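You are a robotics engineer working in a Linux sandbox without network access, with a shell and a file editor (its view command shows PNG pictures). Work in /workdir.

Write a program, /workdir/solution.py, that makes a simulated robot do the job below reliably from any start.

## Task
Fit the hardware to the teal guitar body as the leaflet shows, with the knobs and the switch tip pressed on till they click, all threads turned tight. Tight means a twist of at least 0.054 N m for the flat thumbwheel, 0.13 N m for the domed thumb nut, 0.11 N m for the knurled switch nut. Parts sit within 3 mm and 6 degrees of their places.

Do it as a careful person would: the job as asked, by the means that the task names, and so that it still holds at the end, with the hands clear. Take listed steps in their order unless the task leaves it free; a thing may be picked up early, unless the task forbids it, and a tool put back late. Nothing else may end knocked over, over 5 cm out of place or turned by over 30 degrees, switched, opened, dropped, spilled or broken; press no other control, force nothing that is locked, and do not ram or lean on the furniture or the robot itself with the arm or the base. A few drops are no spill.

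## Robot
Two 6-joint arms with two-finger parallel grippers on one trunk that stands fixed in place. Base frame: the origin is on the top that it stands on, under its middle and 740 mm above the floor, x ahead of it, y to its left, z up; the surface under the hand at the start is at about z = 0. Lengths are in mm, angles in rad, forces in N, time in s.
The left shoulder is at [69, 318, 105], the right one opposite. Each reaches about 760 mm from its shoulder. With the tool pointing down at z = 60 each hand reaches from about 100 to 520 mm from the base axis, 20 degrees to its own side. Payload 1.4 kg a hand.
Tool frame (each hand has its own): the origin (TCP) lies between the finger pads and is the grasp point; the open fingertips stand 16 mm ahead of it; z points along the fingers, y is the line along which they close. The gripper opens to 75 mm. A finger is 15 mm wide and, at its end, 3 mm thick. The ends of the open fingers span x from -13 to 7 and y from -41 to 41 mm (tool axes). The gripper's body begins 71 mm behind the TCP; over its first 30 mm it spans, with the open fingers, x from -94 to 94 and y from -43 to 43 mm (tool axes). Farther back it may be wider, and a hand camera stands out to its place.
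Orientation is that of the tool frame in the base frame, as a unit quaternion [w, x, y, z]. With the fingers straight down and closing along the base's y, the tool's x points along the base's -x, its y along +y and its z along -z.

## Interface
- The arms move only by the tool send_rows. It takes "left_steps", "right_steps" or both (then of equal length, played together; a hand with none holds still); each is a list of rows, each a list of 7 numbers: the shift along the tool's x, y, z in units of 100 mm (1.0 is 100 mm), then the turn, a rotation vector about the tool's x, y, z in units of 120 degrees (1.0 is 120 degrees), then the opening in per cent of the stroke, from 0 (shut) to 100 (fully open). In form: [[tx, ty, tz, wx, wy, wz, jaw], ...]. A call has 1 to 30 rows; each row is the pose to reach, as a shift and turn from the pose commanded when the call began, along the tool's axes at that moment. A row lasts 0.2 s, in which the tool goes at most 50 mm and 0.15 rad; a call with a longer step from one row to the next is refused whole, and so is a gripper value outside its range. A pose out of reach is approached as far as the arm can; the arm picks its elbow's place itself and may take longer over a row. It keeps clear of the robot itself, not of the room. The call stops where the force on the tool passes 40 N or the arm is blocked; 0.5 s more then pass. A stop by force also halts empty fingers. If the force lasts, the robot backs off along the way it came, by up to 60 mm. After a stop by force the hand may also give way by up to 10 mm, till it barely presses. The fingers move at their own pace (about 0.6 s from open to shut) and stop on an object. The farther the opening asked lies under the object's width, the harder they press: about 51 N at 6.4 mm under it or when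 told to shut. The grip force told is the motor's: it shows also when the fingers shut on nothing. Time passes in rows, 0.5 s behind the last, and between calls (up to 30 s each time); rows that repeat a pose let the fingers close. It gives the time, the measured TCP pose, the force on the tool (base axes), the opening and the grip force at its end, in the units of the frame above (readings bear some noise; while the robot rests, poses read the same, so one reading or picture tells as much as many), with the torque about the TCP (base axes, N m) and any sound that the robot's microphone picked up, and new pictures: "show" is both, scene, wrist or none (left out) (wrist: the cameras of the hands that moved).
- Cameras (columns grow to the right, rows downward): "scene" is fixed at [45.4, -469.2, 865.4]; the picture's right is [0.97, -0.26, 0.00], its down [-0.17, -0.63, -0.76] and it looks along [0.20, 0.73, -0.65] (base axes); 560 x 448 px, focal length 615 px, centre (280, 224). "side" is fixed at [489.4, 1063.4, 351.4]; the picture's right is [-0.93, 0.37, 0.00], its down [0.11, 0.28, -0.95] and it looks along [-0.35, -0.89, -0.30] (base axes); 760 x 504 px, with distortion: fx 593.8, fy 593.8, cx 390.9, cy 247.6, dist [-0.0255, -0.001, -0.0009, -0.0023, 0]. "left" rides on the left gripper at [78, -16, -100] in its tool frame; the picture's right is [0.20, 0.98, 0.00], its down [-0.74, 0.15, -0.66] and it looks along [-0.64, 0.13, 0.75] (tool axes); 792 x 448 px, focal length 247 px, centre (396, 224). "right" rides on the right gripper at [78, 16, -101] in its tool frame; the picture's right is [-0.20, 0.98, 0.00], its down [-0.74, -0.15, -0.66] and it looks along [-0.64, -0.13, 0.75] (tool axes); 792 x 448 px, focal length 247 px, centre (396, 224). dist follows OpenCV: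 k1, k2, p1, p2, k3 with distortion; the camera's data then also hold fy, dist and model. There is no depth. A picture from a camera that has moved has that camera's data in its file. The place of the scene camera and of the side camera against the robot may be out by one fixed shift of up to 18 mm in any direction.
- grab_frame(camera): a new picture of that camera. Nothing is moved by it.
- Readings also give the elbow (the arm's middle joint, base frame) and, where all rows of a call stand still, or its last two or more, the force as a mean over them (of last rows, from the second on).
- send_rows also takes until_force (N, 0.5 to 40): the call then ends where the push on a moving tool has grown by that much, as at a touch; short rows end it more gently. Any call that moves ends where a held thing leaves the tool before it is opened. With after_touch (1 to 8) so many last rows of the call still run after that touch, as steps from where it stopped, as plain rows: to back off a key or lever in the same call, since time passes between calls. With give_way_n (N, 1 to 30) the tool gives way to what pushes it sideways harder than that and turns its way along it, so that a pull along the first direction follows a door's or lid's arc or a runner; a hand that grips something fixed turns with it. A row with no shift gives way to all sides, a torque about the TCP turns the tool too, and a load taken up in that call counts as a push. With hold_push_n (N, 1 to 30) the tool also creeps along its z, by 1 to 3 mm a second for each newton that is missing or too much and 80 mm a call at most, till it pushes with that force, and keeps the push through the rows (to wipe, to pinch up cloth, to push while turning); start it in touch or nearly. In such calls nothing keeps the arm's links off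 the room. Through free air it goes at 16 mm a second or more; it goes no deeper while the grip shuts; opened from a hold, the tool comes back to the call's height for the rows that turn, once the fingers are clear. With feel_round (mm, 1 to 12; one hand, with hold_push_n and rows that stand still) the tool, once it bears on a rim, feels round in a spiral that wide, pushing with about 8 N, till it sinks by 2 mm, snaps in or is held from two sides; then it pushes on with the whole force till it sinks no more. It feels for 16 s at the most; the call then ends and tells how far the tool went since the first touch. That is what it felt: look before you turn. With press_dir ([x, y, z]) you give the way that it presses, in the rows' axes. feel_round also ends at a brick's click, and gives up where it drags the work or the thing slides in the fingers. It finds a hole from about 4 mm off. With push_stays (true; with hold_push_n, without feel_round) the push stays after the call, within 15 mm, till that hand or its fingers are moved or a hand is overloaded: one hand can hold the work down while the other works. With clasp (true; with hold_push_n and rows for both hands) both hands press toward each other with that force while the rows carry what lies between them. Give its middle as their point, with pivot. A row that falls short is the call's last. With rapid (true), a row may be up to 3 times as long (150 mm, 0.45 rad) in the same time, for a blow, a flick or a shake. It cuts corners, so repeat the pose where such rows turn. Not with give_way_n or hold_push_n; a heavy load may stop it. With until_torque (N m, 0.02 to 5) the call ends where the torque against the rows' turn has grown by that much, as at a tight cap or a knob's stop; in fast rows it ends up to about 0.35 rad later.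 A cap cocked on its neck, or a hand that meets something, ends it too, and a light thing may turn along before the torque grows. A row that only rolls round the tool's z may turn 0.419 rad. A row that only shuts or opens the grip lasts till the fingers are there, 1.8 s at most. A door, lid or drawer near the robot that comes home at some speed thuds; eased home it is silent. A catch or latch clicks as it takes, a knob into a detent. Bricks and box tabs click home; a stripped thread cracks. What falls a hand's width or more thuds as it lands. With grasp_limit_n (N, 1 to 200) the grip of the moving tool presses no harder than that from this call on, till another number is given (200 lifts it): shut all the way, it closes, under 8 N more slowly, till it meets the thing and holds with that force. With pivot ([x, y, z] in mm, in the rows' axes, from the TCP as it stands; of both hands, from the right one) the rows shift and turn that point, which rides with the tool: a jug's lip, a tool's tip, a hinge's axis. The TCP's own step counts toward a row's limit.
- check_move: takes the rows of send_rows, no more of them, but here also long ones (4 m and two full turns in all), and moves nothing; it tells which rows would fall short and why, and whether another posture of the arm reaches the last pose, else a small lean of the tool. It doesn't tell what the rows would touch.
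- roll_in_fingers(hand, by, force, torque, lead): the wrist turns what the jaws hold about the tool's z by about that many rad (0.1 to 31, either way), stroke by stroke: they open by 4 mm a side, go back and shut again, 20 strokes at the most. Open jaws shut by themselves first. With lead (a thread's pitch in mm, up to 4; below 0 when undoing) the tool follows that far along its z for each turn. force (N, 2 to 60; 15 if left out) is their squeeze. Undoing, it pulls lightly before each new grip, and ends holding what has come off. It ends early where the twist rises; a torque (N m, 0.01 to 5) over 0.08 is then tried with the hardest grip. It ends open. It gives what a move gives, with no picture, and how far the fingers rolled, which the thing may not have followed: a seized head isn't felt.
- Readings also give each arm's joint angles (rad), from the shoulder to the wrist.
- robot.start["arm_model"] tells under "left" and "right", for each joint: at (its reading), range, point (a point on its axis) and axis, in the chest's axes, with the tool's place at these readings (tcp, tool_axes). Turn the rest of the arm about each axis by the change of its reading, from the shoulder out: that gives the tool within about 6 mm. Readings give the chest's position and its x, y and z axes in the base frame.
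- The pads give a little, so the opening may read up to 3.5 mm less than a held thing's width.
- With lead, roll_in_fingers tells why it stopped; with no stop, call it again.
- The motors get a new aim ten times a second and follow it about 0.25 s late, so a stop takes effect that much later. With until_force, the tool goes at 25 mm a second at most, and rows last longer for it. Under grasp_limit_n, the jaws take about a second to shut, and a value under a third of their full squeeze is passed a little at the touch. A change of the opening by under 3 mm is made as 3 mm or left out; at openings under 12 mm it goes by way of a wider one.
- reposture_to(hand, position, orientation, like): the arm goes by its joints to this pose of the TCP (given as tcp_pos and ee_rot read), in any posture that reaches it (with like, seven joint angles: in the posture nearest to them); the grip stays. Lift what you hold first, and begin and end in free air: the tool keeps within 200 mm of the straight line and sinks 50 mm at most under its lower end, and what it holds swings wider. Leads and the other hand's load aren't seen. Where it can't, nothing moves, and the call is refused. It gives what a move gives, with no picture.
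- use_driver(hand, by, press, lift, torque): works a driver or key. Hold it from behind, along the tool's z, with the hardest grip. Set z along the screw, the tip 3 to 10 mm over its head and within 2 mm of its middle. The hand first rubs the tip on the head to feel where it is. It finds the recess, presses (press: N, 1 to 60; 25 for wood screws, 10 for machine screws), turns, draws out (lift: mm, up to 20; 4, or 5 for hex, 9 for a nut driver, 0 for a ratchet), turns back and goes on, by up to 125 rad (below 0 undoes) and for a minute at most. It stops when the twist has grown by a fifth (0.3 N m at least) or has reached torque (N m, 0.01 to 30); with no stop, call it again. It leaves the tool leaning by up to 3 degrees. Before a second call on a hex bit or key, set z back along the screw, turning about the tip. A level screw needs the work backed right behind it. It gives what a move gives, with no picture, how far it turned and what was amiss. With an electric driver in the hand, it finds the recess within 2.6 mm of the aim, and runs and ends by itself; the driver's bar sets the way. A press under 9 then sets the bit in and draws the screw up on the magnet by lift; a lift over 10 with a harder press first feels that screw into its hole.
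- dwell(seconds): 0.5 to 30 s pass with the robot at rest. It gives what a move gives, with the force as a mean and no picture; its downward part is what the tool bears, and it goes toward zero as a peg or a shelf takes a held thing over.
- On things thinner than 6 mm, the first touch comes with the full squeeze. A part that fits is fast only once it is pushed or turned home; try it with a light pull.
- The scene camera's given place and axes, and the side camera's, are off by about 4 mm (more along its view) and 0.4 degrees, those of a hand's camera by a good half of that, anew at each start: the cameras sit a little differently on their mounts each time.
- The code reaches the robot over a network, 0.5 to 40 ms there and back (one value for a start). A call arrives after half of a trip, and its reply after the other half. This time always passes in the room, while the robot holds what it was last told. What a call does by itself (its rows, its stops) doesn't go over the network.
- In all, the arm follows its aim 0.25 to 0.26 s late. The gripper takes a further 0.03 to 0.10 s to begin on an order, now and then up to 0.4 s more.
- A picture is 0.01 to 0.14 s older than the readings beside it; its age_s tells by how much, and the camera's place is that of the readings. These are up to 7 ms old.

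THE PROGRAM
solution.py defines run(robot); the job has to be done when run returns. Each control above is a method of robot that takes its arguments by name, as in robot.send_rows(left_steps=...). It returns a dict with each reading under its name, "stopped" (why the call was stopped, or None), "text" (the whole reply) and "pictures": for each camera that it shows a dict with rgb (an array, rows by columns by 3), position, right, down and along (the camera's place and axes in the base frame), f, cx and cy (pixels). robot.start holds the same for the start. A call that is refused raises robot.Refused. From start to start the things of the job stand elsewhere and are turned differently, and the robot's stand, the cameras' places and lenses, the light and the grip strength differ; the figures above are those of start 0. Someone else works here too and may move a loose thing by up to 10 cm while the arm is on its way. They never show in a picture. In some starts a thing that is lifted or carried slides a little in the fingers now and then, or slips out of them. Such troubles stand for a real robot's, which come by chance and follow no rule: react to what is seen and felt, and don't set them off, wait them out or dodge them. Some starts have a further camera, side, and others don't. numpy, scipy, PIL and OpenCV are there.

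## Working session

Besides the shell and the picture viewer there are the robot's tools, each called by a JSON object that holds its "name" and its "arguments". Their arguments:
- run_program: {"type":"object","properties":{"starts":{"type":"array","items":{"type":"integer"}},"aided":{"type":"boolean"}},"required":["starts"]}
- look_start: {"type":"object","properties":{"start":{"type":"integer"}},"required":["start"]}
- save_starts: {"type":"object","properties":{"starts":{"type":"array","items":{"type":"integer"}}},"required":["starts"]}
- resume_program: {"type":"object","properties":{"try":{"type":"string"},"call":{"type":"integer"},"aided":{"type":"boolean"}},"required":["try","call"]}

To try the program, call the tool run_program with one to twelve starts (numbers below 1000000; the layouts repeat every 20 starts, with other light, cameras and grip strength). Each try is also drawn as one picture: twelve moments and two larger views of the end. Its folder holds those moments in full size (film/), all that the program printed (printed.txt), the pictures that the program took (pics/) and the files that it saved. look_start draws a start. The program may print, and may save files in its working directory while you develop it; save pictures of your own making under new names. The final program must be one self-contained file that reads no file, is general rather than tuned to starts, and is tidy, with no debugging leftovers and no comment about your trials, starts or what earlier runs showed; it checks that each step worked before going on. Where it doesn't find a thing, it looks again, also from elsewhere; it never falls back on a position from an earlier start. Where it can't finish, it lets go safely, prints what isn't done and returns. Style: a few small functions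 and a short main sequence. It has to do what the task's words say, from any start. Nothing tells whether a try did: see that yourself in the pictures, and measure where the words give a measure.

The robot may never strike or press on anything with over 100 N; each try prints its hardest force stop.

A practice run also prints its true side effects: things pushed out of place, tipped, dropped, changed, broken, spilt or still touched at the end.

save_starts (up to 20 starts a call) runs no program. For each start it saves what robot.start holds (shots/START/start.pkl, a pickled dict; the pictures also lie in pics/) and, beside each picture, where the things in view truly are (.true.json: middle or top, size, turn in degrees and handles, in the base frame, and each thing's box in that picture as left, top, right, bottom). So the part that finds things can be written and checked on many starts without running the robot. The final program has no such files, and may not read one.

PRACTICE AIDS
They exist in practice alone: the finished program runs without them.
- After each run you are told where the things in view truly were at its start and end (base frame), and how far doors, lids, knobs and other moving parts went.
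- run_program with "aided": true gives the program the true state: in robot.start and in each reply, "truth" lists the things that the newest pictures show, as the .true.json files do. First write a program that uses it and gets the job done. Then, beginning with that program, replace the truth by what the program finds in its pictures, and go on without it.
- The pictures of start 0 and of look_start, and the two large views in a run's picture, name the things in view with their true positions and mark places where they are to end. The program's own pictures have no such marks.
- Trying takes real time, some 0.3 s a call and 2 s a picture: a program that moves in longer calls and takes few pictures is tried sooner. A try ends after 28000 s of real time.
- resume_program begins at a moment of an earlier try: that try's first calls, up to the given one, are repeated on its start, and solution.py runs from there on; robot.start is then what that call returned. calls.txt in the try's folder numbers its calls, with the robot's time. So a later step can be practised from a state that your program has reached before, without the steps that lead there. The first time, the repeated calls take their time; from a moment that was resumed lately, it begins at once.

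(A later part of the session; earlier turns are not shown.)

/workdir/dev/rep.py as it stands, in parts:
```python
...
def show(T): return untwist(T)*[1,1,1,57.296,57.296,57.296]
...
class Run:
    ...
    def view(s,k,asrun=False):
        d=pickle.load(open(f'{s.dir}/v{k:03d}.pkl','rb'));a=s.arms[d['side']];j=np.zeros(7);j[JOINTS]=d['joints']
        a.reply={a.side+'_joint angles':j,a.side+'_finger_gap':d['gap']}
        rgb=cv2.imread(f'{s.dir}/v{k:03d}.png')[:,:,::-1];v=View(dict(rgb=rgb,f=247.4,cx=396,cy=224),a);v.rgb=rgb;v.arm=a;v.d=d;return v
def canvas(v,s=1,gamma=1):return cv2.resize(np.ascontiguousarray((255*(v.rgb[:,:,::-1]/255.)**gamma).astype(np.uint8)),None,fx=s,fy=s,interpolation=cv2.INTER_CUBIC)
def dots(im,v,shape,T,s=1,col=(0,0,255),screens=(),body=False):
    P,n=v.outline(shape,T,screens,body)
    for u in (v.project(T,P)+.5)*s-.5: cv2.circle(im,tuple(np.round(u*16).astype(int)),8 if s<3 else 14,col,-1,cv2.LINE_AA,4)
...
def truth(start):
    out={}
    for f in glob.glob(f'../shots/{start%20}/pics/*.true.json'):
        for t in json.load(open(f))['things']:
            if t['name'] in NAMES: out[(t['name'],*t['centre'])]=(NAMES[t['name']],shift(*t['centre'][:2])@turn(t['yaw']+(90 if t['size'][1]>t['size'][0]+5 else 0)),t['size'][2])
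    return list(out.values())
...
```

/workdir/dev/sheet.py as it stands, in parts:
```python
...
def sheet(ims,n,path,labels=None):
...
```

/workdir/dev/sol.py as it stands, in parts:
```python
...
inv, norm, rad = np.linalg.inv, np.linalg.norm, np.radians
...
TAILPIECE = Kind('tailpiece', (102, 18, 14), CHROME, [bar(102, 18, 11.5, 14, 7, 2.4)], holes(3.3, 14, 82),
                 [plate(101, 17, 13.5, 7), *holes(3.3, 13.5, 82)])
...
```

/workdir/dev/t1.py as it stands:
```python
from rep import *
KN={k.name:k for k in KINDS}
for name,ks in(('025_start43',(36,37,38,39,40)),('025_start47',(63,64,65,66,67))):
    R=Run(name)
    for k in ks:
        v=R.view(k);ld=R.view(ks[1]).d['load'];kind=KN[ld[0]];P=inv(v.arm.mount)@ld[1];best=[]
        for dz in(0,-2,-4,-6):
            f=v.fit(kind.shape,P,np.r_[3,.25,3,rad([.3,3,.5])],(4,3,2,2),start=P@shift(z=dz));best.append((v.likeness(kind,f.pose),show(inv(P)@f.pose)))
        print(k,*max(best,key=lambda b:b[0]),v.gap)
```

```bash
cd /workdir; cat src/70_fetch.py
```

```text
# ------------------------------------------------------------------ fetching parts

# Where the left hand looks for parts from: distance and direction from the arm's foot, and roll.
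STATIONS = [(300, 0, -90), (250, -15, -90), (250, -45, -45), (200, -60, -45), (200, -45, 0), (380, -25, 0), (250, -15, 45),
            (230, 5, 45), (250, 30, 45), (350, 30, 45), (400, 15, 0), (200, 45, -45)]


@dataclass
class Bench:
    """What is known of the workplace."""
    arms: list
    body: np.ndarray
    loose: list = field(default_factory=list)    # parts that lie about
    fitted: list = field(default_factory=list)   # parts in their places, in the body's frame
    ground: list = field(default_factory=list)   # points that are known to be on the bench

    def body_outline(self):
        return apply(self.body, np.pad(BODY_OUTLINE, ((0, 0), (0, 1))))[:, :2]

    def from_body(self, points):
        """How far points lie from the body, as seen from above."""
        flat = apply(inv(self.body), points).reshape(-1, 3)
        return np.reshape([-cv2.pointPolygonTest(BODY_OUTLINE, (x, y), True) - BODY_ROUNDING for x, y, _ in flat],
                          np.shape(points)[:-1])

    def room(self, hand, opening, but=None):
        """The least distance between a hand and the things round it."""
        corners = [(x, side * (opening / 2 + y), z) for side in (1, -1) for front, back, inner, outer, z in FINGER_CUTS
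                   for x, y in ((front, inner), (front, outer), (back, inner))]
        corners = np.reshape(corners, (2, 3, 3, 3))
        points = np.concatenate([corners[:, k] + share * (corners[:, k + 1] - corners[:, k])
                                 for k in (0, 1) for share in (0, 0.33, 0.66)]).reshape(-1, 3)
        points = apply(hand, np.vstack([points, [(x, y, 86) for x in (-94, 94) for y in (-45, 45)]]))
        things = [part for part in self.loose if part is not but]
        x, y, _ = apply(inv(self.body), points).T
        gaps = [np.maximum(168 + 0.58 * points[:, 2] - x, y - 335)]
        if hand[2, 3] > BODY_HEIGHT - 10:
            pegs = [Part(TIP, shift(*at, 8)) for at in [SWITCH, *POSTS, *STUDS, *NECK_POTS, *TAIL_POTS]]
            things += [Part(part.kind, self.body @ part.pose) for part in self.fitted + pegs]
        else:
            gaps.append(np.maximum(self.from_body(points), points[:, 2] - BODY_HEIGHT))
        return np.min(gaps + [np.maximum(part.distance(points), points[:, 2] - part.top) for part in things])

    def note(self, sightings):
        """Add parts that were seen to the known ones."""
        self.loose = sift(sightings + self.loose)
        self.ground += [part.place for part in self.loose if part.score > 0.85]
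        for part in self.loose:
            part.pose = upright(part.pose)


def survey(bench, kinds, round_number=0):
    """Look over the bench for parts; every round looks from other places."""
    arm, sightings = bench.arms[0], []
    arm.opening = STROKE
    for radius, out, roll in STATIONS:
        view = look_from(arm, radius + 25 * np.sin(2 * round_number), out + 9 * np.sin(round_number), roll)
        sightings += parts_in(view, kinds)
    bench.loose = [part for part in bench.loose if part.kind not in kinds]
    bench.note(sightings)


def find(bench, kind):
    for round_number in range(1, 5):
        for part in bench.loose:
            if part.kind is kind:
                return part
        if round_number < 4:
            survey(bench, KINDS, round_number)
    raise Lost(f'the {kind.name} was not found')


def find_dropped(bench, arm, kind):
    """Look for a part that has left a hand, on the bench and on the body."""
    spot, start = arm.hand[:2, 3], arm.hand
    for back, roll in ((0, 0), (60, 40), (60, -40)):
        out = bearing(spot - arm.foot)
        arm.go_over(shift(*spot) @ turn(out + roll) @ shift(back))
        view = arm.look()
        seen = [part for level in (arm.table, BODY_HEIGHT) for part in matches(view, kind, shift(*spot, level), (110, 110))
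                if (bench.from_body(part.pose[:3, 3]) < 0) == (level == BODY_HEIGHT) and part.score > 0.62
                and all(norm(apply(bench.body, other.pose[:3, 3])[:2] - part.place) > 8 for other in bench.fitted)
                and all(norm(other.place - part.place) > 12 for other in bench.loose)]
        log('    dropped', [(show(part.pose), part.score) for part in seen])
        if seen:
            part = max(seen, key=lambda part: part.score)
            return bench.loose.insert(0, Part(kind, upright(part.pose), part.score))


def opening_for(kind):
    return kind.size[1] + 14


def least_lean(arm, hand, most):
    """The leans, outward or inward, at which the arm gets at a pose and over it, smallest first."""
    inward = norm(hand[:2, 3] - arm.foot) < 280
    for lean in range(0, most + 1, 6 if inward else 4):
        goal = arm.leaning(hand, -lean if inward else lean)
        if all(arm.joints_for(shift(z=height) @ goal, 0.03) is not None for height in (HOVER, 0)):
            yield lean, goal
            if not inward:
                return


def choose_grip(bench, arm, part, lean=0, strictly=False):
    """The best pose of the hand for taking a part, with the fingertips level with its foot; or None.
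    The hand is tipped back by lean; unless strictly so, it leans on as far as the reach takes."""
    kind, choices = part.kind, []
    places = (0, -25, 25) if kind.size[0] > 3 * kind.size[1] else (0,)
    for roll, along in itertools.product(range(0, 360, 15 if kind.round else 180), places):
        level = part.pose @ shift(along) @ turn(roll)
        away = abs((bearing(level[:3, 0]) - bearing(part.place - arm.foot) + 180) % 360 - 180)
        for extra, hand in least_lean(arm, level @ leant(lean), 0 if strictly else 36) if away < 118 else ():
            sideways = np.degrees(np.arcsin(abs(hand[2, 1])))
            crowding = max(0, 7 - bench.room(hand, opening_for(kind), part))
            choices.append((extra + (3 if kind.round else 0.5) * sideways + 4 * crowding + abs(along) / 4 + away / 60, hand))
    for cost, hand in sorted(choices, key=lambda choice: choice[0])[:4 if strictly else None]:
        if (cost < 18 or not strictly) and arm.allows(hand):
            return hand
    return None


def see_standing(view, part, reach):
    """Bring up to date where a part stands, given its height."""
    kind = part.kind
    rough = view.snap(kind, inv(view.camera) @ part.pose, span(reach), span(reach))
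    fit = view.fit(kind.shape, rough, spread(1, 1, 0.01, 0.01, 0.01 if kind.round else 2), (3, 2, 2))
    log('    part', show(view.camera @ fit.pose), 'like %.2f' % view.likeness(kind, fit.pose))
    if view.likeness(kind, fit.pose) < 0.4:
        raise Trouble(f'the {kind.name} is no longer where it was')
    part.pose = upright(view.camera @ fit.pose)


def spot_again(bench, view, part):
    """Look for a part where it was last seen; if it has gone, note where it may be now."""
    kind, height = part.kind, part.pose[2, 3]
    near = [seen for seen in matches(view, kind, shift(*part.pose[:3, 3]), (75, 75))
            if norm(seen.place - part.place) < 20 and seen.score > 0.5]
    if not near:
        bench.note(parts_in(view, [kind]))
        raise Trouble(f'the {kind.name} is no longer where it was')
    best = max(near, key=lambda seen: seen.score).pose
    turned = 0 if kind.round else (bearing(best[:3, 0]) - bearing(part.pose[:3, 0]) + 90) % 180 - 90
    log('    spot', show(best), 'score %.2f moved' % max(seen.score for seen in near), best[:2, 3] - part.place, turned)
    part.pose = shift(*best[:2, 3], height) @ turn(bearing(part.pose[:3, 0]) + turned)


def lowest_tip(arm):
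    return apply(arm.hand, [(x, y * arm.gap / 2, 0) for x in (-6, 6) for y in (-1, 1)])[:, 2].min()


def land_round(bench, arm, part, grip):
    """Set the open fingertips down on both sides of a part, on what it stands on."""
    kind, level = part.kind, part.pose[2, 3]
    arm.move(shift(z=HOVER) @ part.pose @ grip)
    view = arm.look()
    spot_again(bench, view, part)
    sightline = part.pose[:3, 3] - view.camera[:3, 3]
    for _ in range(4):
        arm.move(shift(z=max(kind.size[2] + 2, 14)) @ part.pose @ grip, step=10)
        arm.move(shift(z=6) @ part.pose @ grip, step=6)
        arm.press(3, 5)
        if lowest_tip(arm) > level + 5:
            arm.press(3, 5)
        landed = lowest_tip(arm) < level + 7
        if landed:
            part.pose[:3, 3] += sightline * (lowest_tip(arm) - part.pose[2, 3]) / sightline[2]
        see_standing(arm.look(), part, 6)
        off = (inv(part.pose @ grip) @ arm.hand)[:2, 3]
        log('    landed', landed, off)
        if landed and norm(off) < (3.5 if kind.round else 5):
            return
    raise Trouble(f'the fingers do not get round the {kind.name}')


def take(bench, arm, part, hand):
    """Pick a part up, and measure how it lies in the hand."""
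    kind, grip, on_bench = part.kind, inv(part.pose) @ hand, part.pose[2, 3] < BODY_HEIGHT / 2
    arm.opening = opening_for(kind)
    arm.go_over(hand)
    bench.loose.remove(part)
    if on_bench:
        part.pose[2, 3] = arm.table
    land_round(bench, arm, part, grip)
    if on_bench:
        arm.table = (arm.table + part.pose[2, 3]) / 2
    raised = shift(z=kind.grip) @ arm.hand
    for _ in range(3):
        if raised[2, 3] - arm.hand[2, 3] > 1.2:
            arm.move(raised, step=5)
    held = inv(arm.hand) @ part.pose
    arm.set_fingers(0)
    if abs(arm.gap + 1.5 - kind.size[1]) > 3.5:
        raise Trouble(f'the fingers missed the {kind.name}')
    if kind.grip:
        arm.press(3, 3)
        log('    raised', held[2, 3], (inv(arm.hand) @ part.pose)[2, 3])
        held[2, 3] = (inv(arm.hand) @ part.pose)[2, 3]
    held = shift(y=-held[1, 3]) @ held @ turn(-bearing(held[:3, 0]) if kind.round else 0)
    arm.load = Part(kind, held)
    arm.lift(HOVER)
    arm.load.pose = see_load(arm, arm.look(), 2.2)


def see_load(arm, view, tolerance=1.2):
    """How a part lies in the hand. It may have shifted along the pads, but by no more than a tolerance."""
    load = arm.load
    rough = view.snap(load.kind, inv(arm.mount) @ load.pose, span(4), [0])
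    fit = view.fit(load.kind.shape, rough, spread(1, 0.25, 0.01, 0.01, 0.01 if load.kind.round else 2), (3, 2, 2))
    log('    held', load.pose[:3, 3], show(arm.mount @ fit.pose), 'like %.2f sup %.2f' % (view.likeness(load.kind, fit.pose), fit.support))
    pose = arm.mount @ fit.pose
    if view.likeness(load.kind, fit.pose) < 0.5 or norm(pose[:3, 3] - load.pose[:3, 3]) > tolerance:
        raise Trouble(f'the {load.kind.name} slid in the fingers')
    return pose


def let_go(arm, opening):
    arm.load = None
    arm.set_fingers(opening)
    arm.lift(30)


def free_spots(bench, kind, arms):
    """Poses on the bench with room for a part, in easy reach of some arms; the best first."""
    ground = cv2.convexHull(np.float32([*bench.ground, *bench.body_outline(), bench.arms[0].foot, (0, 0)]))
    poses = np.array([shift(x, y) @ turn(yaw) for x in range(110, 420, 20) for y in range(-140, 600, 20)
                      if np.hypot(x, y) > 135 and all(200 < norm(arm.foot - [x, y]) < 425 for arm in arms)
                      and cv2.pointPolygonTest(ground, (x, y), True) > kind.size[0] / 2 + 10
                      for yaw in range(0, 360, 30)])
    rims = kind.footprint()[::3] @ poses[:, :3, :3].transpose(0, 2, 1) + poses[:, None, :3, 3]
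    free = np.min([bench.from_body(rims), *(part.distance(rims) for part in bench.loose)], axis=(0, 2))
    farthest = np.max([norm(poses[:, :2, 3] - arm.foot, axis=1) for arm in arms], axis=0)
    return poses[[k for k in np.argsort(farthest / 20 - np.minimum(free, 35)) if free[k] > 12]]


def hand_over(bench, giver, taker, lean=0):
    """Stand a held part on a free spot of the bench, from which an arm can take it well."""
    kind, held = giver.load.kind, giver.load.pose
    for pose in free_spots(bench, kind, (giver, taker)):
        hand, part = pose @ inv(held), Part(kind, pose.copy())
        if (all(giver.joints_for(shift(z=height) @ hand, 0.05) is not None for height in (HOVER, 0))
                and bench.room(hand, opening_for(kind)) > 10 and giver.allows(hand)
                and choose_grip(bench, taker, part, lean, True) is not None):
            giver.go_over(hand)
            giver.move(shift(z=HOVER) @ hand, shift(z=10 + giver.table) @ hand)
            giver.press(3, 6)
            part.pose[:2, 3] = (giver.hand @ held)[:2, 3]
            bench.loose.insert(0, part)
            return let_go(giver, kind.size[1] + 9)
    raise Trouble('there is no free spot on the bench')


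def fetch(bench, arm, kind, lean):
    """Get a part into a hand that is tipped back by lean, by way of a better spot if need be."""
    for _ in range(3):
        part = find(bench, kind)
        hand = choose_grip(bench, arm, part, lean, True)
        if hand is not None:
            return take(bench, arm, part, hand)
        giver = min(bench.arms, key=lambda other: norm(other.foot - part.place))
        hand = choose_grip(bench, giver, part)
        if hand is None:
            bench.loose.remove(part)
            break
        take(bench, giver, part, hand)
        hand_over(bench, giver, arm, lean)
    raise Trouble(f'the {kind.name} is out of reach')
```

```bash
cd /workdir; cat src/80_fit.py src/90_main.py; echo -------; cat dev/dbg.py dev/e_mech.py dev/build.py dev/rep.py dev/sm.sh dev/res.sh dev/e_res.py
```

```text
# ------------------------------------------------------------------ fitting parts to the body

FIRST_TURN = 120
SCREW_LEAN = 12.0   # brings the wrist over the fingertips, so that the arm stays still while the hand turns


def see_body(bench, arm, covered=()):
    """Bring the body's pose up to date by a look at its features, of which parts may cover some."""
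    view = arm.look()
    hidden = view.hidden.copy()
    if arm.load:
        view.hide([arm.load.kind.volume()], inv(arm.mount) @ arm.load.pose)
    screens = [apply(part.pose, part.kind.volume()) for part in [*bench.fitted, *covered]]
    guess = shift(*bench.body[:2, 3], BODY_HEIGHT) @ turn(bearing(bench.body[:3, 0]))
    fit = view.fit(CAVITIES + PEGS, inv(view.camera) @ guess, spread(3, 3, 2, 1, 1), (8, 6, 4, 3, 2, 2), screens, True)
    log('    body', show(view.camera @ fit.pose), 'edges %d sup %.2f' % (fit.edges, fit.support))
    if fit.support < 0.5:
        fit = fit_body(view, spot_body(view), screens)
        log('    BODY', show(view.camera @ fit.pose), 'edges %d sup %.2f' % (fit.edges, fit.support))
    if fit.support < 0.5 or fit.edges < 40:
        raise Trouble('the body is not seen clearly')
    bench.body, view.hidden = view.camera @ fit.pose, hidden
    return view


def placing(bench, arm, step, held):
    """How easily an arm puts a part in its place, and the turn of the part about the vertical that suits it best."""
    yaws = np.arange(0, 360, 12 if step.kind.round else 180)
    ease = np.full(len(yaws), -1.0)
    for k, yaw in enumerate(yaws):
        hand = bench.body @ step.pose(step.entry + 5) @ turn(yaw) @ inv(held)
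        out = hand[:2, 3] - arm.foot
        joints = arm.joints_for(hand) if hand[:2, 0] @ out > -0.5 * norm(out) and norm(out) < 560 else None
        if joints is not None:
            ease[k] = min((joints - arm.limits[:, 0]).min(), (arm.limits[:, 1] - joints).min())
    if step.starts_on_top:
        ease = np.min([np.roll(ease, k) for k in range(FIRST_TURN // 12 + 1)], axis=0)
    return ease.max(), yaws[ease.argmax()]


def choose_arm(bench, step):
    """The arm for a step, and how far its hand has to be tipped back to reach."""
    for lean, arm in itertools.product((0, SCREW_LEAN, 20), bench.arms):
        if placing(bench, arm, step, inv(shift(z=step.kind.grip) @ leant(lean)))[0] > 0.06:
            return arm, lean
    raise Trouble(f'the place of the {step.kind.name} is out of reach')


def load_on_body(bench, arm, step):
    """Where the held part is, from its place on the body's top."""
    return (inv(bench.body @ step.pose(0)) @ arm.hand @ arm.load.pose)[:3, 3]


def catches(bench, arm, step):
    """Start a held nut on its thread, and try it with a light pull."""
    axis = shift(*(arm.hand @ arm.load.pose)[:3, 3])
    arm.move(*[axis @ turn(-angle) @ inv(axis) @ arm.hand for angle in range(0, FIRST_TURN + 1, 8)][1:], **arm.bearing_down(3))
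    see_body(bench, arm)
    before = load_on_body(bench, arm, step)
    arm.move(shift(z=14) @ arm.hand, step=3.6)
    see_body(bench, arm)
    log('    pull', before, load_on_body(bench, arm, step))
    return load_on_body(bench, arm, step)[2] - before[2] < 2.2


def likeliest_offset(misses):
    """Where a part most likely goes on, from where it is seen to belong, after it has missed at some places."""
    grid = np.array(list(itertools.product(span(4), repeat=2)))
    belief = (1 + norm(grid, axis=1) ** 2) ** -2
    for miss in misses:
        belief *= 1 - 0.9 * np.exp(-(norm(grid - miss, axis=1) / 1.1) ** 4)
    return grid[(np.exp(-norm(grid[:, None] - grid, axis=2) ** 2 / 1.6) @ belief).argmax()]


def insert(bench, arm, step):
    """Carry the held part to its place, and try till it goes on there."""
    ease, yaw = placing(bench, arm, step, arm.load.pose)
    log('    ease', ease, yaw)
    misses = []

    def aim():
        return bench.body @ step.pose(step.entry + 3) @ shift(*likeliest_offset(misses)) @ turn(yaw) @ inv(arm.load.pose)

    def sight():
        see_load(arm, see_body(bench, arm))

    arm.go_over(aim())
    sight()
    while len(misses) < 7:
        arm.steer(aim, sight)
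        arm.clicked = False
        arm.press(4, 4)
        see_body(bench, arm)
        *offset, height = load_on_body(bench, arm, step)
        log('    AT', likeliest_offset(misses), load_on_body(bench, arm, step), 'in hand', apply(inv(arm.hand) @ bench.body, [*step.at, height]) - arm.load.pose[:3, 3])
        if height < step.entry + 1.3 and catches(bench, arm, step) if step.starts_on_top else height < step.entry - 1:
            return
        misses.append(offset)
    raise Trouble(f'the {step.kind.name} does not go on')


def lower(bench, arm, step):
    """Let a part down as far as the hand can go with it."""
    for _ in range(4):
        before = load_on_body(bench, arm, step)[2]
        if before < max(step.seat, -step.kind.grip) + 2 or arm.clicked:
            return
        arm.press(5, int(np.clip((before - step.seat) / 2, 3, 10)))
        log('    at', load_on_body(bench, arm, step))
        if before - load_on_body(bench, arm, step)[2] < 1:
            return


def click_on(bench, arm, step):
    """Press ever harder, till there is a click."""
    for force in (9, 15, 22, 29, 35):
        if not arm.clicked:
            arm.press(force, 6)
            log('    at', arm.load and load_on_body(bench, arm, step), arm.force)
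    arm.press(2, 3)


def press_home(bench, arm, step):
    """Press on the top of a part that stands on its place, with the fingertips."""
    kind = step.kind
    arm.opening = {RING: 40, WASHER: 20}.get(kind, 0)
    under = shift(z=-kind.size[2])
    yaw = placing(bench, arm, step, under @ leant(-SCREW_LEAN))[1]
    arm.go_over(bench.body @ step.pose(0) @ turn(yaw))
    see_body(bench, arm)
    arm.steer(lambda: bench.body @ step.pose(step.entry + 3) @ turn(yaw) @ inv(under) @ leant(SCREW_LEAN), lambda: see_body(bench, arm))
    arm.clicked = False
    arm.press(8, 9)
    if step.clicks:
        click_on(bench, arm, step)
    let_go(arm, arm.opening)


def stroke_of(bench, arm, step):
    """The longest clockwise series of hand poses round a nut that an arm can go through."""
    centre = apply(bench.body, [*step.at, step.seat + 2.5])
    poses = [shift(*centre) @ turn(bearing(centre[:2] - arm.foot) + roll) @ leant(SCREW_LEAN) for roll in span(112, 16)[::-1]]
    runs = itertools.groupby(poses, key=lambda pose: arm.joints_for(pose, 0.025) is not None)
    return max((list(run) for reachable, run in runs if reachable), key=len, default=[])


def screw(bench, arm, step):
    """Run a nut down its thread, stroke by stroke, till it is tight."""
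    nut, turned = Part(step.kind, step.pose(step.seat + 2)), 0
    arm.load = None
    while turned < 10 * 360:
        stroke = stroke_of(bench, arm, step)
        here = np.argmin([norm(untwist(inv(pose) @ arm.hand)[3:]) for pose in stroke])
        arm.set_fingers(step.kind.size[1] + 11)
        arm.move(*stroke[here::-1], rapid=True)
        see_body(bench, arm, [nut])
        stroke = stroke_of(bench, arm, step)
        for _ in range(3):
            off = (inv(stroke[0]) @ arm.hand)[:3, 3]
            log('    off', off)
            if (abs(off) > [2.5, 3, 1.3]).any():
                arm.move(stroke[0], step=1.5)
            else: break
        arm.set_fingers(0)
        if abs(arm.gap + 1.5 - step.kind.size[1]) > 3.5:
            raise Trouble(f'the {step.kind.name} came off')
        before = arm.joints[5]
        arm.move(*stroke[1:], rapid=True, until_torque=1.6 * step.torque + 0.05)
        last = np.degrees(abs(arm.joints[5] - before))
        turned += last
        log('    turned', last, turned, arm.reply[arm.side + '_wrist_torque'], show(inv(bench.body @ step.pose(0)) @ arm.hand))
        if arm.reply['stopped'] and last < 30:
            return
    raise Trouble(f'the {step.kind.name} does not get tight')


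def seen_height(bench, view, step):
    """The height at which a view shows a part on its place, and how well it matches."""
    kind, found = step.kind, []
    play = 0.3 if kind.round else 0.7
    for height in np.arange(step.seat, step.entry + 3, 2.5):
        shape = [np.maximum(solid, [-999, -999, -height]) for solid in kind.shape]
        guess = inv(view.camera) @ bench.body @ step.pose(height)
        pose = view.fit(shape, guess, spread(play, play, 1.5, 1, 0.01 if kind.round else 1), (3, 2, 2)).pose
        found.append((view.agreement(shape, pose).mean(), (inv(bench.body) @ view.camera @ pose)[2, 3]))
    log('    sits', np.array(found).T)
    return max(found)[::-1]


# ------------------------------------------------------------------ the job

def put_on(bench, arm, step):
    """Put the held part on its place and make it fast there."""
    insert(bench, arm, step)
    bench.fitted.append(Part(step.kind, step.pose(step.seat)))
    try:
        if not step.starts_on_top:
            lower(bench, arm, step)
        if step.clicks:
            click_on(bench, arm, step)
        if step.torque:
            screw(bench, arm, step)
    finally:
        let_go(arm, step.kind.size[1] + 9)


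def fit_part(bench, step):
    """Do one step of the leaflet, or what is left of it, and check it."""
    arm, lean = choose_arm(bench, step)
    log('    arm', arm.side, lean)
    if len(bench.fitted) == LEAFLET.index(step):
        if not arm.load:
            fetch(bench, arm, step.kind, lean)
            checkpoint(bench, step)
        put_on(bench, arm, step)
    elif step.torque:
        stroke = stroke_of(bench, arm, step)
        arm.opening = step.kind.size[1] + 11
        arm.go_over(stroke[0])
        see_body(bench, arm)
        arm.move(shift(z=20) @ stroke_of(bench, arm, step)[0])
        screw(bench, arm, step)
        let_go(arm, arm.opening)
    else:
        press_home(bench, arm, step)
    height, match = seen_height(bench, see_body(bench, arm), step)
    if match < 0.5:
        bench.fitted.pop()
        raise Trouble(f'the {step.kind.name} is not on its place')
    if height > step.seat + 2.6 or step.clicks and not arm.clicked:
        raise Trouble(f'the {step.kind.name} is not home')


def free_hands(bench):
    """Stand on the bench what a hand still holds, and open the fingers."""
    for arm in bench.arms:
        if arm.load:
            arm.set_fingers(0)
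        if arm.load and arm.gap > arm.load.kind.size[1] - 6:
            hand_over(bench, arm, arm)
        elif arm.load:
            kind, arm.load, arm.opening = arm.load.kind, None, STROKE
            find_dropped(bench, arm, kind)
        elif arm.opening == 0:
            let_go(arm, min(arm.gap + 9, STROKE))


def do_step(bench, step):
    for attempt in range(6):
        try:
            free_hands(bench)
            return fit_part(bench, step)
        except Trouble as trouble:
            log('TROUBLE', trouble)
            last = trouble
    raise Lost(last)
-------
# ---- debug harness
import pickle, time, traceback, os, glob
np.set_printoptions(precision=2, suppress=True, linewidth=200)
_log = open('log.txt', 'w', buffering=1)
_n = [0]
def log(*a): print(*a, file=_log)
_view_init = View.__init__
def _vi(self, picture, arm):
    _view_init(self, picture, arm); _n[0] += 1; self.n = _n[0]
    cv2.imwrite(f'v{self.n:03d}.png', picture['rgb'][:, :, ::-1], [cv2.IMWRITE_PNG_COMPRESSION, 1])
    pickle.dump(dict(side=arm.side, joints=arm.joints, gap=arm.gap, hand=arm.hand, mount=arm.mount.copy(), truth=_truth[0], call=_calls[0], load=arm.load and (arm.load.kind.name, arm.load.pose.copy()), opening=arm.opening), open(f'v{self.n:03d}.pkl', 'wb'))
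    log(f'  [view {self.n}]')
View.__init__ = _vi
_calls = [0]; _truth = [None]; _cpu = [time.process_time()]
class Spy:
    def __init__(s, robot): s._r = robot; s.start = robot.start; s.Refused = robot.Refused
    def __getattr__(s, name):
        f = getattr(s._r, name)
        def call(**k):
            cpu = time.process_time() - _cpu[0]; r = f(**k); _calls[0] += 1; _cpu[0] = time.process_time(); _truth[0] = r.get('truth')
            if cpu > 0.7: log('  cpu %.1f' % cpu)
            if name not in ('grab_frame', 'check_move'):
                side = k.get('hand') or ('left' if 'left_steps' in k else 'right' if 'right_steps' in k else 'left')
                opts = {a: b for a, b in k.items() if not a.endswith('_steps') and a not in ('press_dir', 'hand')}
                known = ('time_s', 'left_', 'right_', 'chest', 'left joints', 'right joints', 'truth')
                extra = ' | '.join(l for l in r['text'].split('\n') if l and not l.startswith(known) and not l.startswith('stops so far'))
                log(f"  #{_calls[0]} t={r['time_s']} {name.replace('send_rows', 'rows')} {side[0]} n={len(k.get(side + '_steps', []))} {opts or ''} z={r[side + '_tcp_pos'][2]} Fz={r[side + '_contact_force'][2]} gap={r[side + '_finger_gap']} {extra.replace('; the commanded pose is now the measured one', '')}")
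            return r
        return call
def show(T): return untwist(T) * [1, 1, 1, 57.296, 57.296, 57.296]
def checkpoint(bench, step):
    P = lambda parts: [(p.kind.name, p.pose, p.score) for p in parts]
    arms = [{k: v for k, v in a.__dict__.items() if k not in ('robot', 'partner', 'reply')} | {'load': a.load and P([a.load])} for a in bench.arms]
    pickle.dump(dict(body=bench.body, loose=P(bench.loose), fitted=P(bench.fitted), ground=bench.ground, extra=(LEAFLET.index(step),), arms=arms), open(f'ck{_calls[0]:04d}.pkl', 'wb'))
    log('CHECKPOINT', _calls[0], LEAFLET.index(step), step.kind.name, 'held' if any(a.load for a in bench.arms) else '')
def restore(robot, name, call):
    d = glob.glob(f'/workdir/runs/{name}*')[0]; s = pickle.load(open(f'{d}/ck{call:04d}.pkl', 'rb')); KN = {k.name: k for k in KINDS}
    for f in ('start.pkl', 'cal.pkl'): open(f, 'wb').write(open(f'{d}/{f}', 'rb').read())
    P = lambda parts: [Part(KN[n], p, sc) for n, p, sc in parts]
    arms = []
    for state in s['arms']:
        a = Arm.__new__(Arm); a.__dict__.update(dict(table=0.0, berth=12.0, load=None, clicked=False) | state); a.robot, a.reply = robot, robot.start; arms.append(a)
        a.load = a.load and P(a.load)[0]
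    arms[0].partner, arms[1].partner = arms[::-1]; _calls[0] = call
    return Bench(arms, s['body'], P(s['loose']), P(s['fitted']), s.get('ground', [p[1][:2, 3] for p in s['loose']])), s['extra'][0]
def setup(robot):
    pickle.dump({k: v for k, v in robot.start.items() if k != 'pictures'} | {'pictures': {s: robot.start['pictures'][s] for s in ('left', 'right')}}, open('start.pkl', 'wb'))
    arms = [Arm(robot, s) for s in ('left', 'right')]
    arms[0].partner, arms[1].partner = arms[::-1]
    body = study_body(arms[::-1], find_body(arms)); log('body', show(body))
    pickle.dump((body, [(a.errors, a.mount) for a in arms], _n[0]), open('cal.pkl', 'wb'))
    bench = Bench(arms, body); survey(bench, KINDS)
    for p in bench.loose: log(p.kind.name, show(p.pose), p.score)
    return bench
def run(robot):
    robot = Spy(robot)
    bench = setup(robot)
    for step in LEAFLET:
        checkpoint(bench, step)
        try:
            do_step(bench, step)
        except Exception:
            log(traceback.format_exc())
            print('failed', LEAFLET.index(step), step.kind.name)
            if any(arm.load for arm in bench.arms) or step.kind in (TAILPIECE, WHEEL, WASHER): return
            bench.fitted[LEAFLET.index(step):] = [Part(step.kind, step.pose(step.seat))]
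    for arm in bench.arms: arm.rise()
import glob,sys,os
root=os.path.dirname(os.path.dirname(os.path.abspath(__file__)))
src=''.join(open(f).read() for f in sorted(glob.glob(root+'/src/[0-9]*.py')))
open(root+'/dev/sol.py','w').write(src)
extra=''.join('\n\n'+open(f).read() for f in sys.argv[1:])
open(root+'/solution.py','w').write(src+extra)
from sol import *
from sheet import sheet
import pickle,glob,time,sys,re
np.set_printoptions(precision=2,suppress=True,linewidth=200)
def show(T): return untwist(T)*[1,1,1,57.296,57.296,57.296]
class Rob: pass
class Run:
    def __init__(s,name):
        s.dir=glob.glob(f'../runs/{name}*')[0];r=Rob();r.start=pickle.load(open(s.dir+'/start.pkl','rb'));s.arms={h:Arm(r,h) for h in('left','right')}
        try:
            s.body,cal,s.ncal=pickle.load(open(s.dir+'/cal.pkl','rb'))
            for a,(e,m) in zip(s.arms.values(),cal):a.errors,a.mount=e,m
        except FileNotFoundError: pass
        s.n=len(glob.glob(s.dir+'/v*.png'))
    def view(s,k,asrun=False):
        d=pickle.load(open(f'{s.dir}/v{k:03d}.pkl','rb'));a=s.arms[d['side']];j=np.zeros(7);j[JOINTS]=d['joints']
        a.reply={a.side+'_joint angles':j,a.side+'_finger_gap':d['gap']}
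        rgb=cv2.imread(f'{s.dir}/v{k:03d}.png')[:,:,::-1];v=View(dict(rgb=rgb,f=247.4,cx=396,cy=224),a);v.rgb=rgb;v.arm=a;v.d=d;return v
def canvas(v,s=1,gamma=1):return cv2.resize(np.ascontiguousarray((255*(v.rgb[:,:,::-1]/255.)**gamma).astype(np.uint8)),None,fx=s,fy=s,interpolation=cv2.INTER_CUBIC)
def dots(im,v,shape,T,s=1,col=(0,0,255),screens=(),body=False):
    P,n=v.outline(shape,T,screens,body)
    for u in (v.project(T,P)+.5)*s-.5: cv2.circle(im,tuple(np.round(u*16).astype(int)),8 if s<3 else 14,col,-1,cv2.LINE_AA,4)
import json
NAMES={'open black pickup':'black pickup','cream pickup ring':'ring','covered gold pickup':'gold pickup','saddle bridge':'bridge','tailpiece':'tailpiece','jack plate':'jack plate','cream switch washer':'washer','flat thumbwheel':'thumbwheel','domed thumb nut':'domed nut','black knob':'black knob','orange knob':'orange knob'}
def truth(start):
    out={}
    for f in glob.glob(f'../shots/{start%20}/pics/*.true.json'):
        for t in json.load(open(f))['things']:
            if t['name'] in NAMES: out[(t['name'],*t['centre'])]=(NAMES[t['name']],shift(*t['centre'][:2])@turn(t['yaw']+(90 if t['size'][1]>t['size'][0]+5 else 0)),t['size'][2])
    return list(out.values())
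SURV=[f'012_start{s}' for s in(21,22,24,25,27,28,29,30)]+['011_start3','011_start6']
def startof(R):return int(R.dir.split('start')[-1])
# summary of a run
bash /workdir/dev/lq.sh $1 > /tmp/$1.txt
python3 - /tmp/$1.txt <<'P'
import sys,re
L=open(sys.argv[1]).read().split('\n');out=[];last=None
for i,l in enumerate(L):
    if l.startswith('CHECKPOINT') and 'held' not in l: out.append('\n%d:%s'%(i+1,l[11:].strip()))
    elif 'TROUBLE' in l: out.append('[%d %s]'%(i+1,l[l.index('TROUBLE')+8:][:60]))
    elif l.startswith(' AT'):
        x=re.findall(r'-?\d+\.?\d*',l);out.append('AT(%.1f %.1f %.1f)'%tuple(map(float,x[2:5])))
    elif l.startswith(' pull'):
        x=re.findall(r'-?\d+\.?\d*',l);out.append('pull(%s>%s)'%(x[2],x[5]))
    elif l.startswith(' arm '): out.append(l[5]+l.split()[-1])
    elif l.startswith(' turned') and float(l.split()[1])<30: out.append('tight@%.0f'%float(l.split()[2]))
    elif l.startswith(' sits'):
        x=[float(t) for t in re.findall(r'-?\d+\.?\d*',l+L[i+1])];n=len(x)//2;out.append('sits %.2f@%.1f'%max(zip(x[:n],x[n:])))
    elif 'heard' in l: out.append(re.search(r'heard: *(\w+)',l).group(1))
    elif 'landed False' in l: out.append('noland')
    elif 'BODY' in l: out.append('BODY')
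    elif 'dropped' in l: out.append(l[:100])
    elif 'Error' in l or 'Lost' in l: out.append(l[:100])
    elif 'moved [' in l:
        x=[float(t) for t in re.findall(r'-?\d+\.?\d*',l[l.index('moved'):])];out.append('.' if x[0]**2+x[1]**2<100 else 'moved%.0f,%.0f'%(x[0],x[1]))
print(*out)
P
# usage: res.sh RUN CALL UPTO [file]
cd /workdir/dev; echo "RUN, CALL, UPTO = '$1', $2, $3" > /tmp/par.py; python3 build.py dbg.py /tmp/par.py ${4:-e_res.py}
def run(robot):
    robot = Spy(robot)
    bench, k = restore(robot, RUN, CALL)
    try:
        if any(arm.load for arm in bench.arms):
            try: fit_part(bench, LEAFLET[k])
            except Trouble as trouble: log('TROUBLE', trouble); do_step(bench, LEAFLET[k])
            k += 1
        for step in LEAFLET[k:UPTO]:
            checkpoint(bench, step)
            do_step(bench, step)
    except Exception: log(traceback.format_exc())
```

```bash
cd /workdir; bash dev/sm.sh 026_start53 | cut -c1-260; grep -n "view 199\|view 200\|view 227" runs/026_start53/log.txt; cat dev/sheet.py dev/vw.py dev/ov.py dev/lq.sh
```

```text
33:52 0 jack plate l0 . AT(0.1 -0.1 0.9) AT(-0.1 0.2 0.8) AT(0.1 -1.0 0.8) AT(0.7 0.8 0.6) AT(-2.0 -0.2 0.8) AT(-1.0 1.1 0.7) AT(1.6 -0.4 1.0) [103 the jack plate does not go on] l0 . AT(-0.5 0.4 0.5) AT(0.3 0.7 0.6) AT(0.7 0.1 -8.6) sits 0.96@-11.5 
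144:190 1 gold pickup l0 . AT(0.8 0.5 -6.6) sits 0.95@-10.6 [170 the gold pickup is not home] l0 sits 0.96@-11.3 [180 the gold pickup is not home] l0 sits 0.95@-11.2 [190 the gold pickup is not home] l0 sits 0.95@-11.2 [200 the gold pickup is not home] l0 sits
229:295 2 black pickup r0 . [240 the black pickup slid in the fingers] r0 . AT(-0.3 0.4 -7.8) sits 0.86@-12.6 
268:355 3 washer r0 . . AT(0.1 0.7 5.3) sits 0.86@0.8 
299:405 4 thumbwheel l0 . AT(-0.6 0.4 15.0) tight@1085 sits 0.78@2.0 
351:468 5 thumbwheel l0 . AT(-0.1 0.7 14.5) tight@1089 sits 0.76@1.9 
407:533 6 ring l0 . AT(-0.2 0.1 1.8) sits 0.94@1.3 
429:560 7 ring r0 . . [443 the robot is in the way of its right hand] r0 . AT(-0.9 0.7 3.0) sits 0.97@0.5 
480:645 8 switch nut r12.0 . . AT(0.0 1.0 10.0) pull(9.62>9.59) tight@2057 sits 0.84@5.0 
562:758 9 tailpiece l0 [564 the tailpiece is no longer where it was] l0 [566 the tailpiece is no longer where it was] l0 [580 the tailpiece is no longer where it was] l0 [582 the tailpiece is no longer where it was] l0 [596 the tailpiece is no longer where it 
1213:  [view 199]
1219:  [view 200]
1309:  [view 227]
import cv2,numpy as np
def sheet(ims,n,path,labels=None):
    ims=[i.copy() for i in ims]
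    if labels is not None:
        for i,l in zip(ims,labels): cv2.putText(i,str(l),(4,16),0,0.55,(0,0,0),3);cv2.putText(i,str(l),(4,16),0,0.55,(0,255,255),1)
    H=max(i.shape[0] for i in ims); W=max(i.shape[1] for i in ims)
    ims=[cv2.copyMakeBorder(i,0,H-i.shape[0],0,W-i.shape[1],0) for i in ims]
    while len(ims)%n: ims.append(np.zeros_like(ims[0]))
    cv2.imwrite(path,np.vstack([np.hstack(ims[i:i+n]) for i in range(0,len(ims),n)]),[1,90])
from rep import *
# usage: vw.py run k1 k2 ... : crops round the fingertips
R=Run(sys.argv[1]);ims=[];ks=[int(k) for k in sys.argv[2:]]
for k in ks:
    v=R.view(k);im=canvas(v,2,.75);u=v.project(inv(v.arm.mount),[0,0,0])*2
    ims.append(cv2.getRectSubPix(im,(300,260),(float(u[0]),float(u[1])+20)))
sheet(ims,min(5,len(ks)),'../view/a.jpg',[str(k) for k in ks])
from rep import *
# usage: ov.py run nfitted k... : overlay of fingers, load and body
R=Run(sys.argv[1]);nf=int(sys.argv[2]);ims=[];ks=[int(k) for k in sys.argv[3:]]
KN={k.name:k for k in KINDS}
txt=open(R.dir+'/log.txt').read()
for k in ks:
    v=R.view(k);S=3;im=canvas(v,S,.75);a=v.arm
    m=re.search(r'\[view %d\]\n\s+body \[(.*?)\]'%k,txt)
    if m:
        x=np.array(m.group(1).split(),float);B=inv(v.camera)@twist(x/[1,1,1,57.296,57.296,57.296])
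        dots(im,v,CAVITIES+PEGS,B,S,(0,255,255),[apply(s.pose(s.seat),s.kind.volume()) for s in LEAFLET[:nf]],True)
    v.hidden[:]=0;v.hidden[270:]=1
    dots(im,v,fingers(v.gap),inv(a.mount),S,(0,255,0))
    v=R.view(k)
    if v.d['load']:dots(im,v,KN[v.d['load'][0]].shape,inv(a.mount)@v.d['load'][1],S)
    u=v.project(inv(a.mount),[0,0,0])*S
    ims.append(cv2.getRectSubPix(im,(400,330),(float(u[0]),float(u[1])+20)))
sheet(ims,min(4,len(ks)),'../view/a.jpg',[str(k) for k in ks])
# compact log: only notes, presses, sounds and stops
sed -E 's/ +/ /g; s/^ \[view ([0-9]+)\]/v\1/' /workdir/runs/$1*/log.txt | awk '/^v[0-9]+$/{v=$0; next} /rows [lr] n=[0-9]+ (\{.rapid.: True\} )?z=.*gap=[0-9.]+ $/{next} {print v $0; v=""}' | sed -E "s/\{'hold_push_n': ([0-9]+)\}/push\1/; s/\{'rapid': True, 'until_torque': [0-9.]+\}/twist/; s/the commanded pose.*//; s/\(the readings.*//" | cut -c1-${2:-170}
```

```bash
cd /workdir/dev; sed -n 1205,1232p ../runs/026_start53/log.txt | cut -c1-200; cat > /tmp/a.py <<'E'
from rep import *
R=Run('026_start53');ims=[]
T=[t for t in truth(53) if t[0]=='tailpiece'][0][1];print(show(T))
for k in (199,200,227):
    v=R.view(k);im=canvas(v,1,.8);dots(im,v,TAILPIECE.shape,inv(v.camera)@T);ims.append(im);print(k,show(v.d['hand']),v.d['joints'])
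sheet(ims,2,'../view/a.jpg',['199','200','227'])
E
PYTHONPATH=. python3 /tmp/a.py
```

```text
    sits [[ 0.84  0.84  0.56  0.47]
 [ 4.85  5.02  7.79 11.27]]
CHECKPOINT 758 9 tailpiece 
    arm left 0
  #760 t=845.4 rows r n=1  z=127.4 Fz=-1.8 gap=28.2 
  #761 t=850.0 rows r n=20  z=125.0 Fz=0.2 gap=28.2 
  #762 t=853.0 rows l n=12  z=122.3 Fz=2.6 gap=31.6 
  #763 t=854.1 rows l n=3  z=50.9 Fz=-1.8 gap=31.6 
  [view 199]
TROUBLE the tailpiece is no longer where it was
    arm left 0
  #766 t=855.8 rows l n=2  z=116.8 Fz=-2.1 gap=31.6 
  #767 t=856.8 rows l n=2  z=120.3 Fz=-2.4 gap=31.6 
  #768 t=857.9 rows l n=3  z=58.1 Fz=1.6 gap=31.6 
  [view 200]
TROUBLE the tailpiece is no longer where it was
    arm left 0
  #770 t=859.3 rows l n=2  z=109.6 Fz=1.1 gap=75.0 
  #771 t=864.8 rows l n=24  z=136.3 Fz=2.0 gap=75.0 
  [view 201]
  cpu 1.4
  #773 t=867.2 rows l n=2  z=133.4 Fz=1.9 gap=75.0 
  [view 202]
  cpu 1.4
  #775 t=869.7 rows l n=3  z=134.9 Fz=-2.3 gap=75.0 
  [view 203]
  cpu 1.3
  #777 t=872.1 rows l n=2  z=136.0 Fz=0.4 gap=75.0 Traceback (most recent call last):
  File "/tmp/a.py", line 1, in <module>
    from rep import *
  File "/workdir/dev/rep.py", line 1, in <module>
    from sol import *
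  File "/workdir/dev/sol.py", line 10, in <module>
    import cv2
ModuleNotFoundError: No module named 'cv2'
```

View /workdir/view/a.jpg

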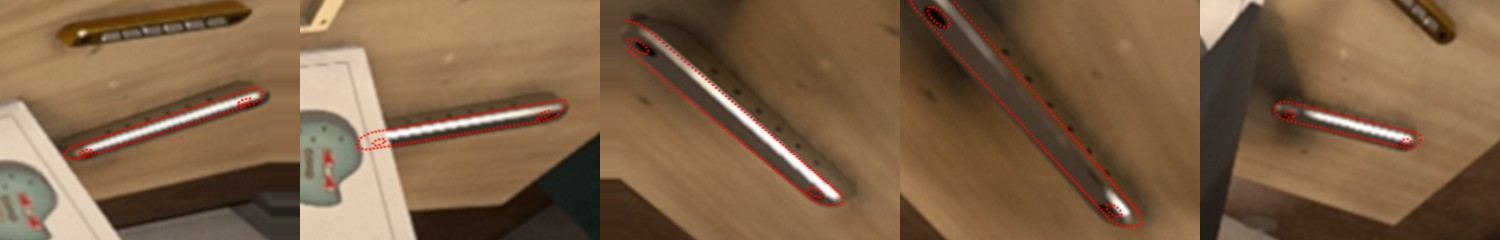

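```bash
cd /workdir/dev; cp /tmp/a.py t1.py; python3 t1.py
```

```text
[591. 473.   0.   0.   0. 100.]
199 [526.48 242.42  37.48   0.24   0.55  86.79] [-0.02  0.85  0.91  1.47  1.56  1.56]
200 [534.18 316.63  44.15  -0.76  -0.5   85.93] [-0.18  0.9   0.8   1.51  1.55  1.39]
227 [527.23 244.82  38.8   -0.16  -0.12  87.02] [-0.03  0.84  0.93  1.45  1.56  1.56]
```

View /workdir/view/a.jpg

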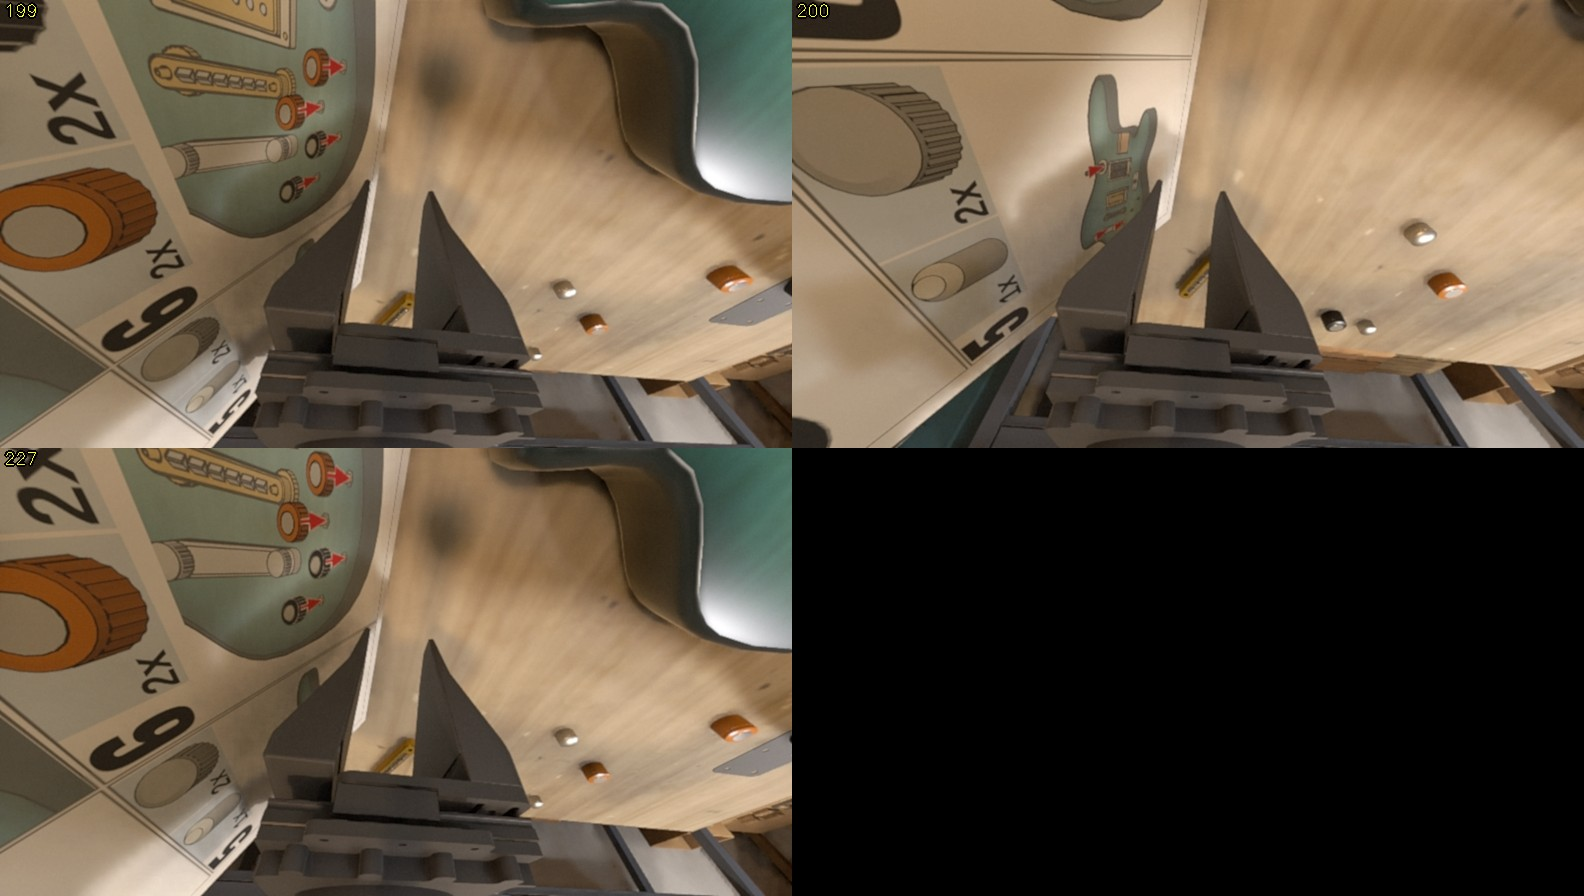

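```bash
cd /workdir; grep -h "check " runs/026*/log.txt runs/025*/log.txt | sed -E 's/[0-9]+/N/g' | sort | uniq -c | sort -rn | head; grep -h "^tailpiece\|^body" runs/026_start53/log.txt; ls runs/026_start53 | grep -v "^v[0-9]\|^ck"; head -c 1500 runs/026_start53/calls.txt | tail -c 600; grep -h -m3 "check_move" runs/026_start46/calls.txt | cut -c1-400
```

```text
    761     check left hand would fall short: row N, N, N (row N: the arm would meet the robot's body; short by N.N mm and N.N
    366     check left hand would fall short: row N, N, N (row N: joint N at its end (N is at the shoulder); short by N.N mm a
     72     check left hand would fall short: row N, N (row N: the arm would meet the robot's body; short by N.N mm and N.N rad
     13     check right hand would fall short: row N, N, N (row N: the arm would meet the other arm; short by N.N mm and N.N
     13     check left hand would fall short: row N, N, N, N (row N: the arm would meet the robot's body; short by N.N mm and 
     11     check left hand would fall short: row N (row N: the arm would meet the robot's body; short by N.N mm and N.N rad; no
      9     check left hand would fall short: row N (row N: the arm would meet the robot's body; short by N.N mm and N.N rad; n
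      6     check right hand would fall short: row N, N, N, N, N, N (row N: the arm would meet the other arm; short by N.N mm 
      6     check left hand would fall short: row N, N, N, N, N (row N: the arm would meet the other arm; short by N.N mm and 
      5     check right hand would fall short: row N, N, N, N, N, N, N (row N: the arm would meet the other arm; short by N.N 
body [354.15  52.85  44.28   0.     0.    -2.23]
tailpiece [617.08 448.54   0.2    0.     0.   101.45] 0.841963602951514
cal.pkl
calls.txt
film
film.png
log.txt
pics
printed.txt
solution.py
start.pkl
rows
46 70.4 s grab_frame
47 73.7 s send_rows
48 73.7 s grab_frame
49 77.4 s send_rows
50 77.4 s grab_frame
51 81.3 s send_rows
52 81.3 s grab_frame
53 83.0 s check_move
54 86.1 s send_rows
55 87.2 s send_rows
56 87.2 s grab_frame
57 88.3 s send_rows
58 89.4 s send_rows
59 91.0 s send_rows
60 91.0 s grab_frame
61 92.0 s send_rows
62 93.0 s send_rows
63 93.7 s send_rows
64 94.6 s send_rows
65 95.7 s send_rows
66 96.5 s send_rows
67 96.5 s grab_frame
68 97.6 s send_rows
69 103.0 s send_rows
70 103.0 s grab_frame
71 104.0 s send_rows
72 104.9 s send_rows
73 106.2 s send_rows
74 106.2 s grab_frame55 85.3 s check_move
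70 99.1 s check_move
71 99.2 s check_move
```

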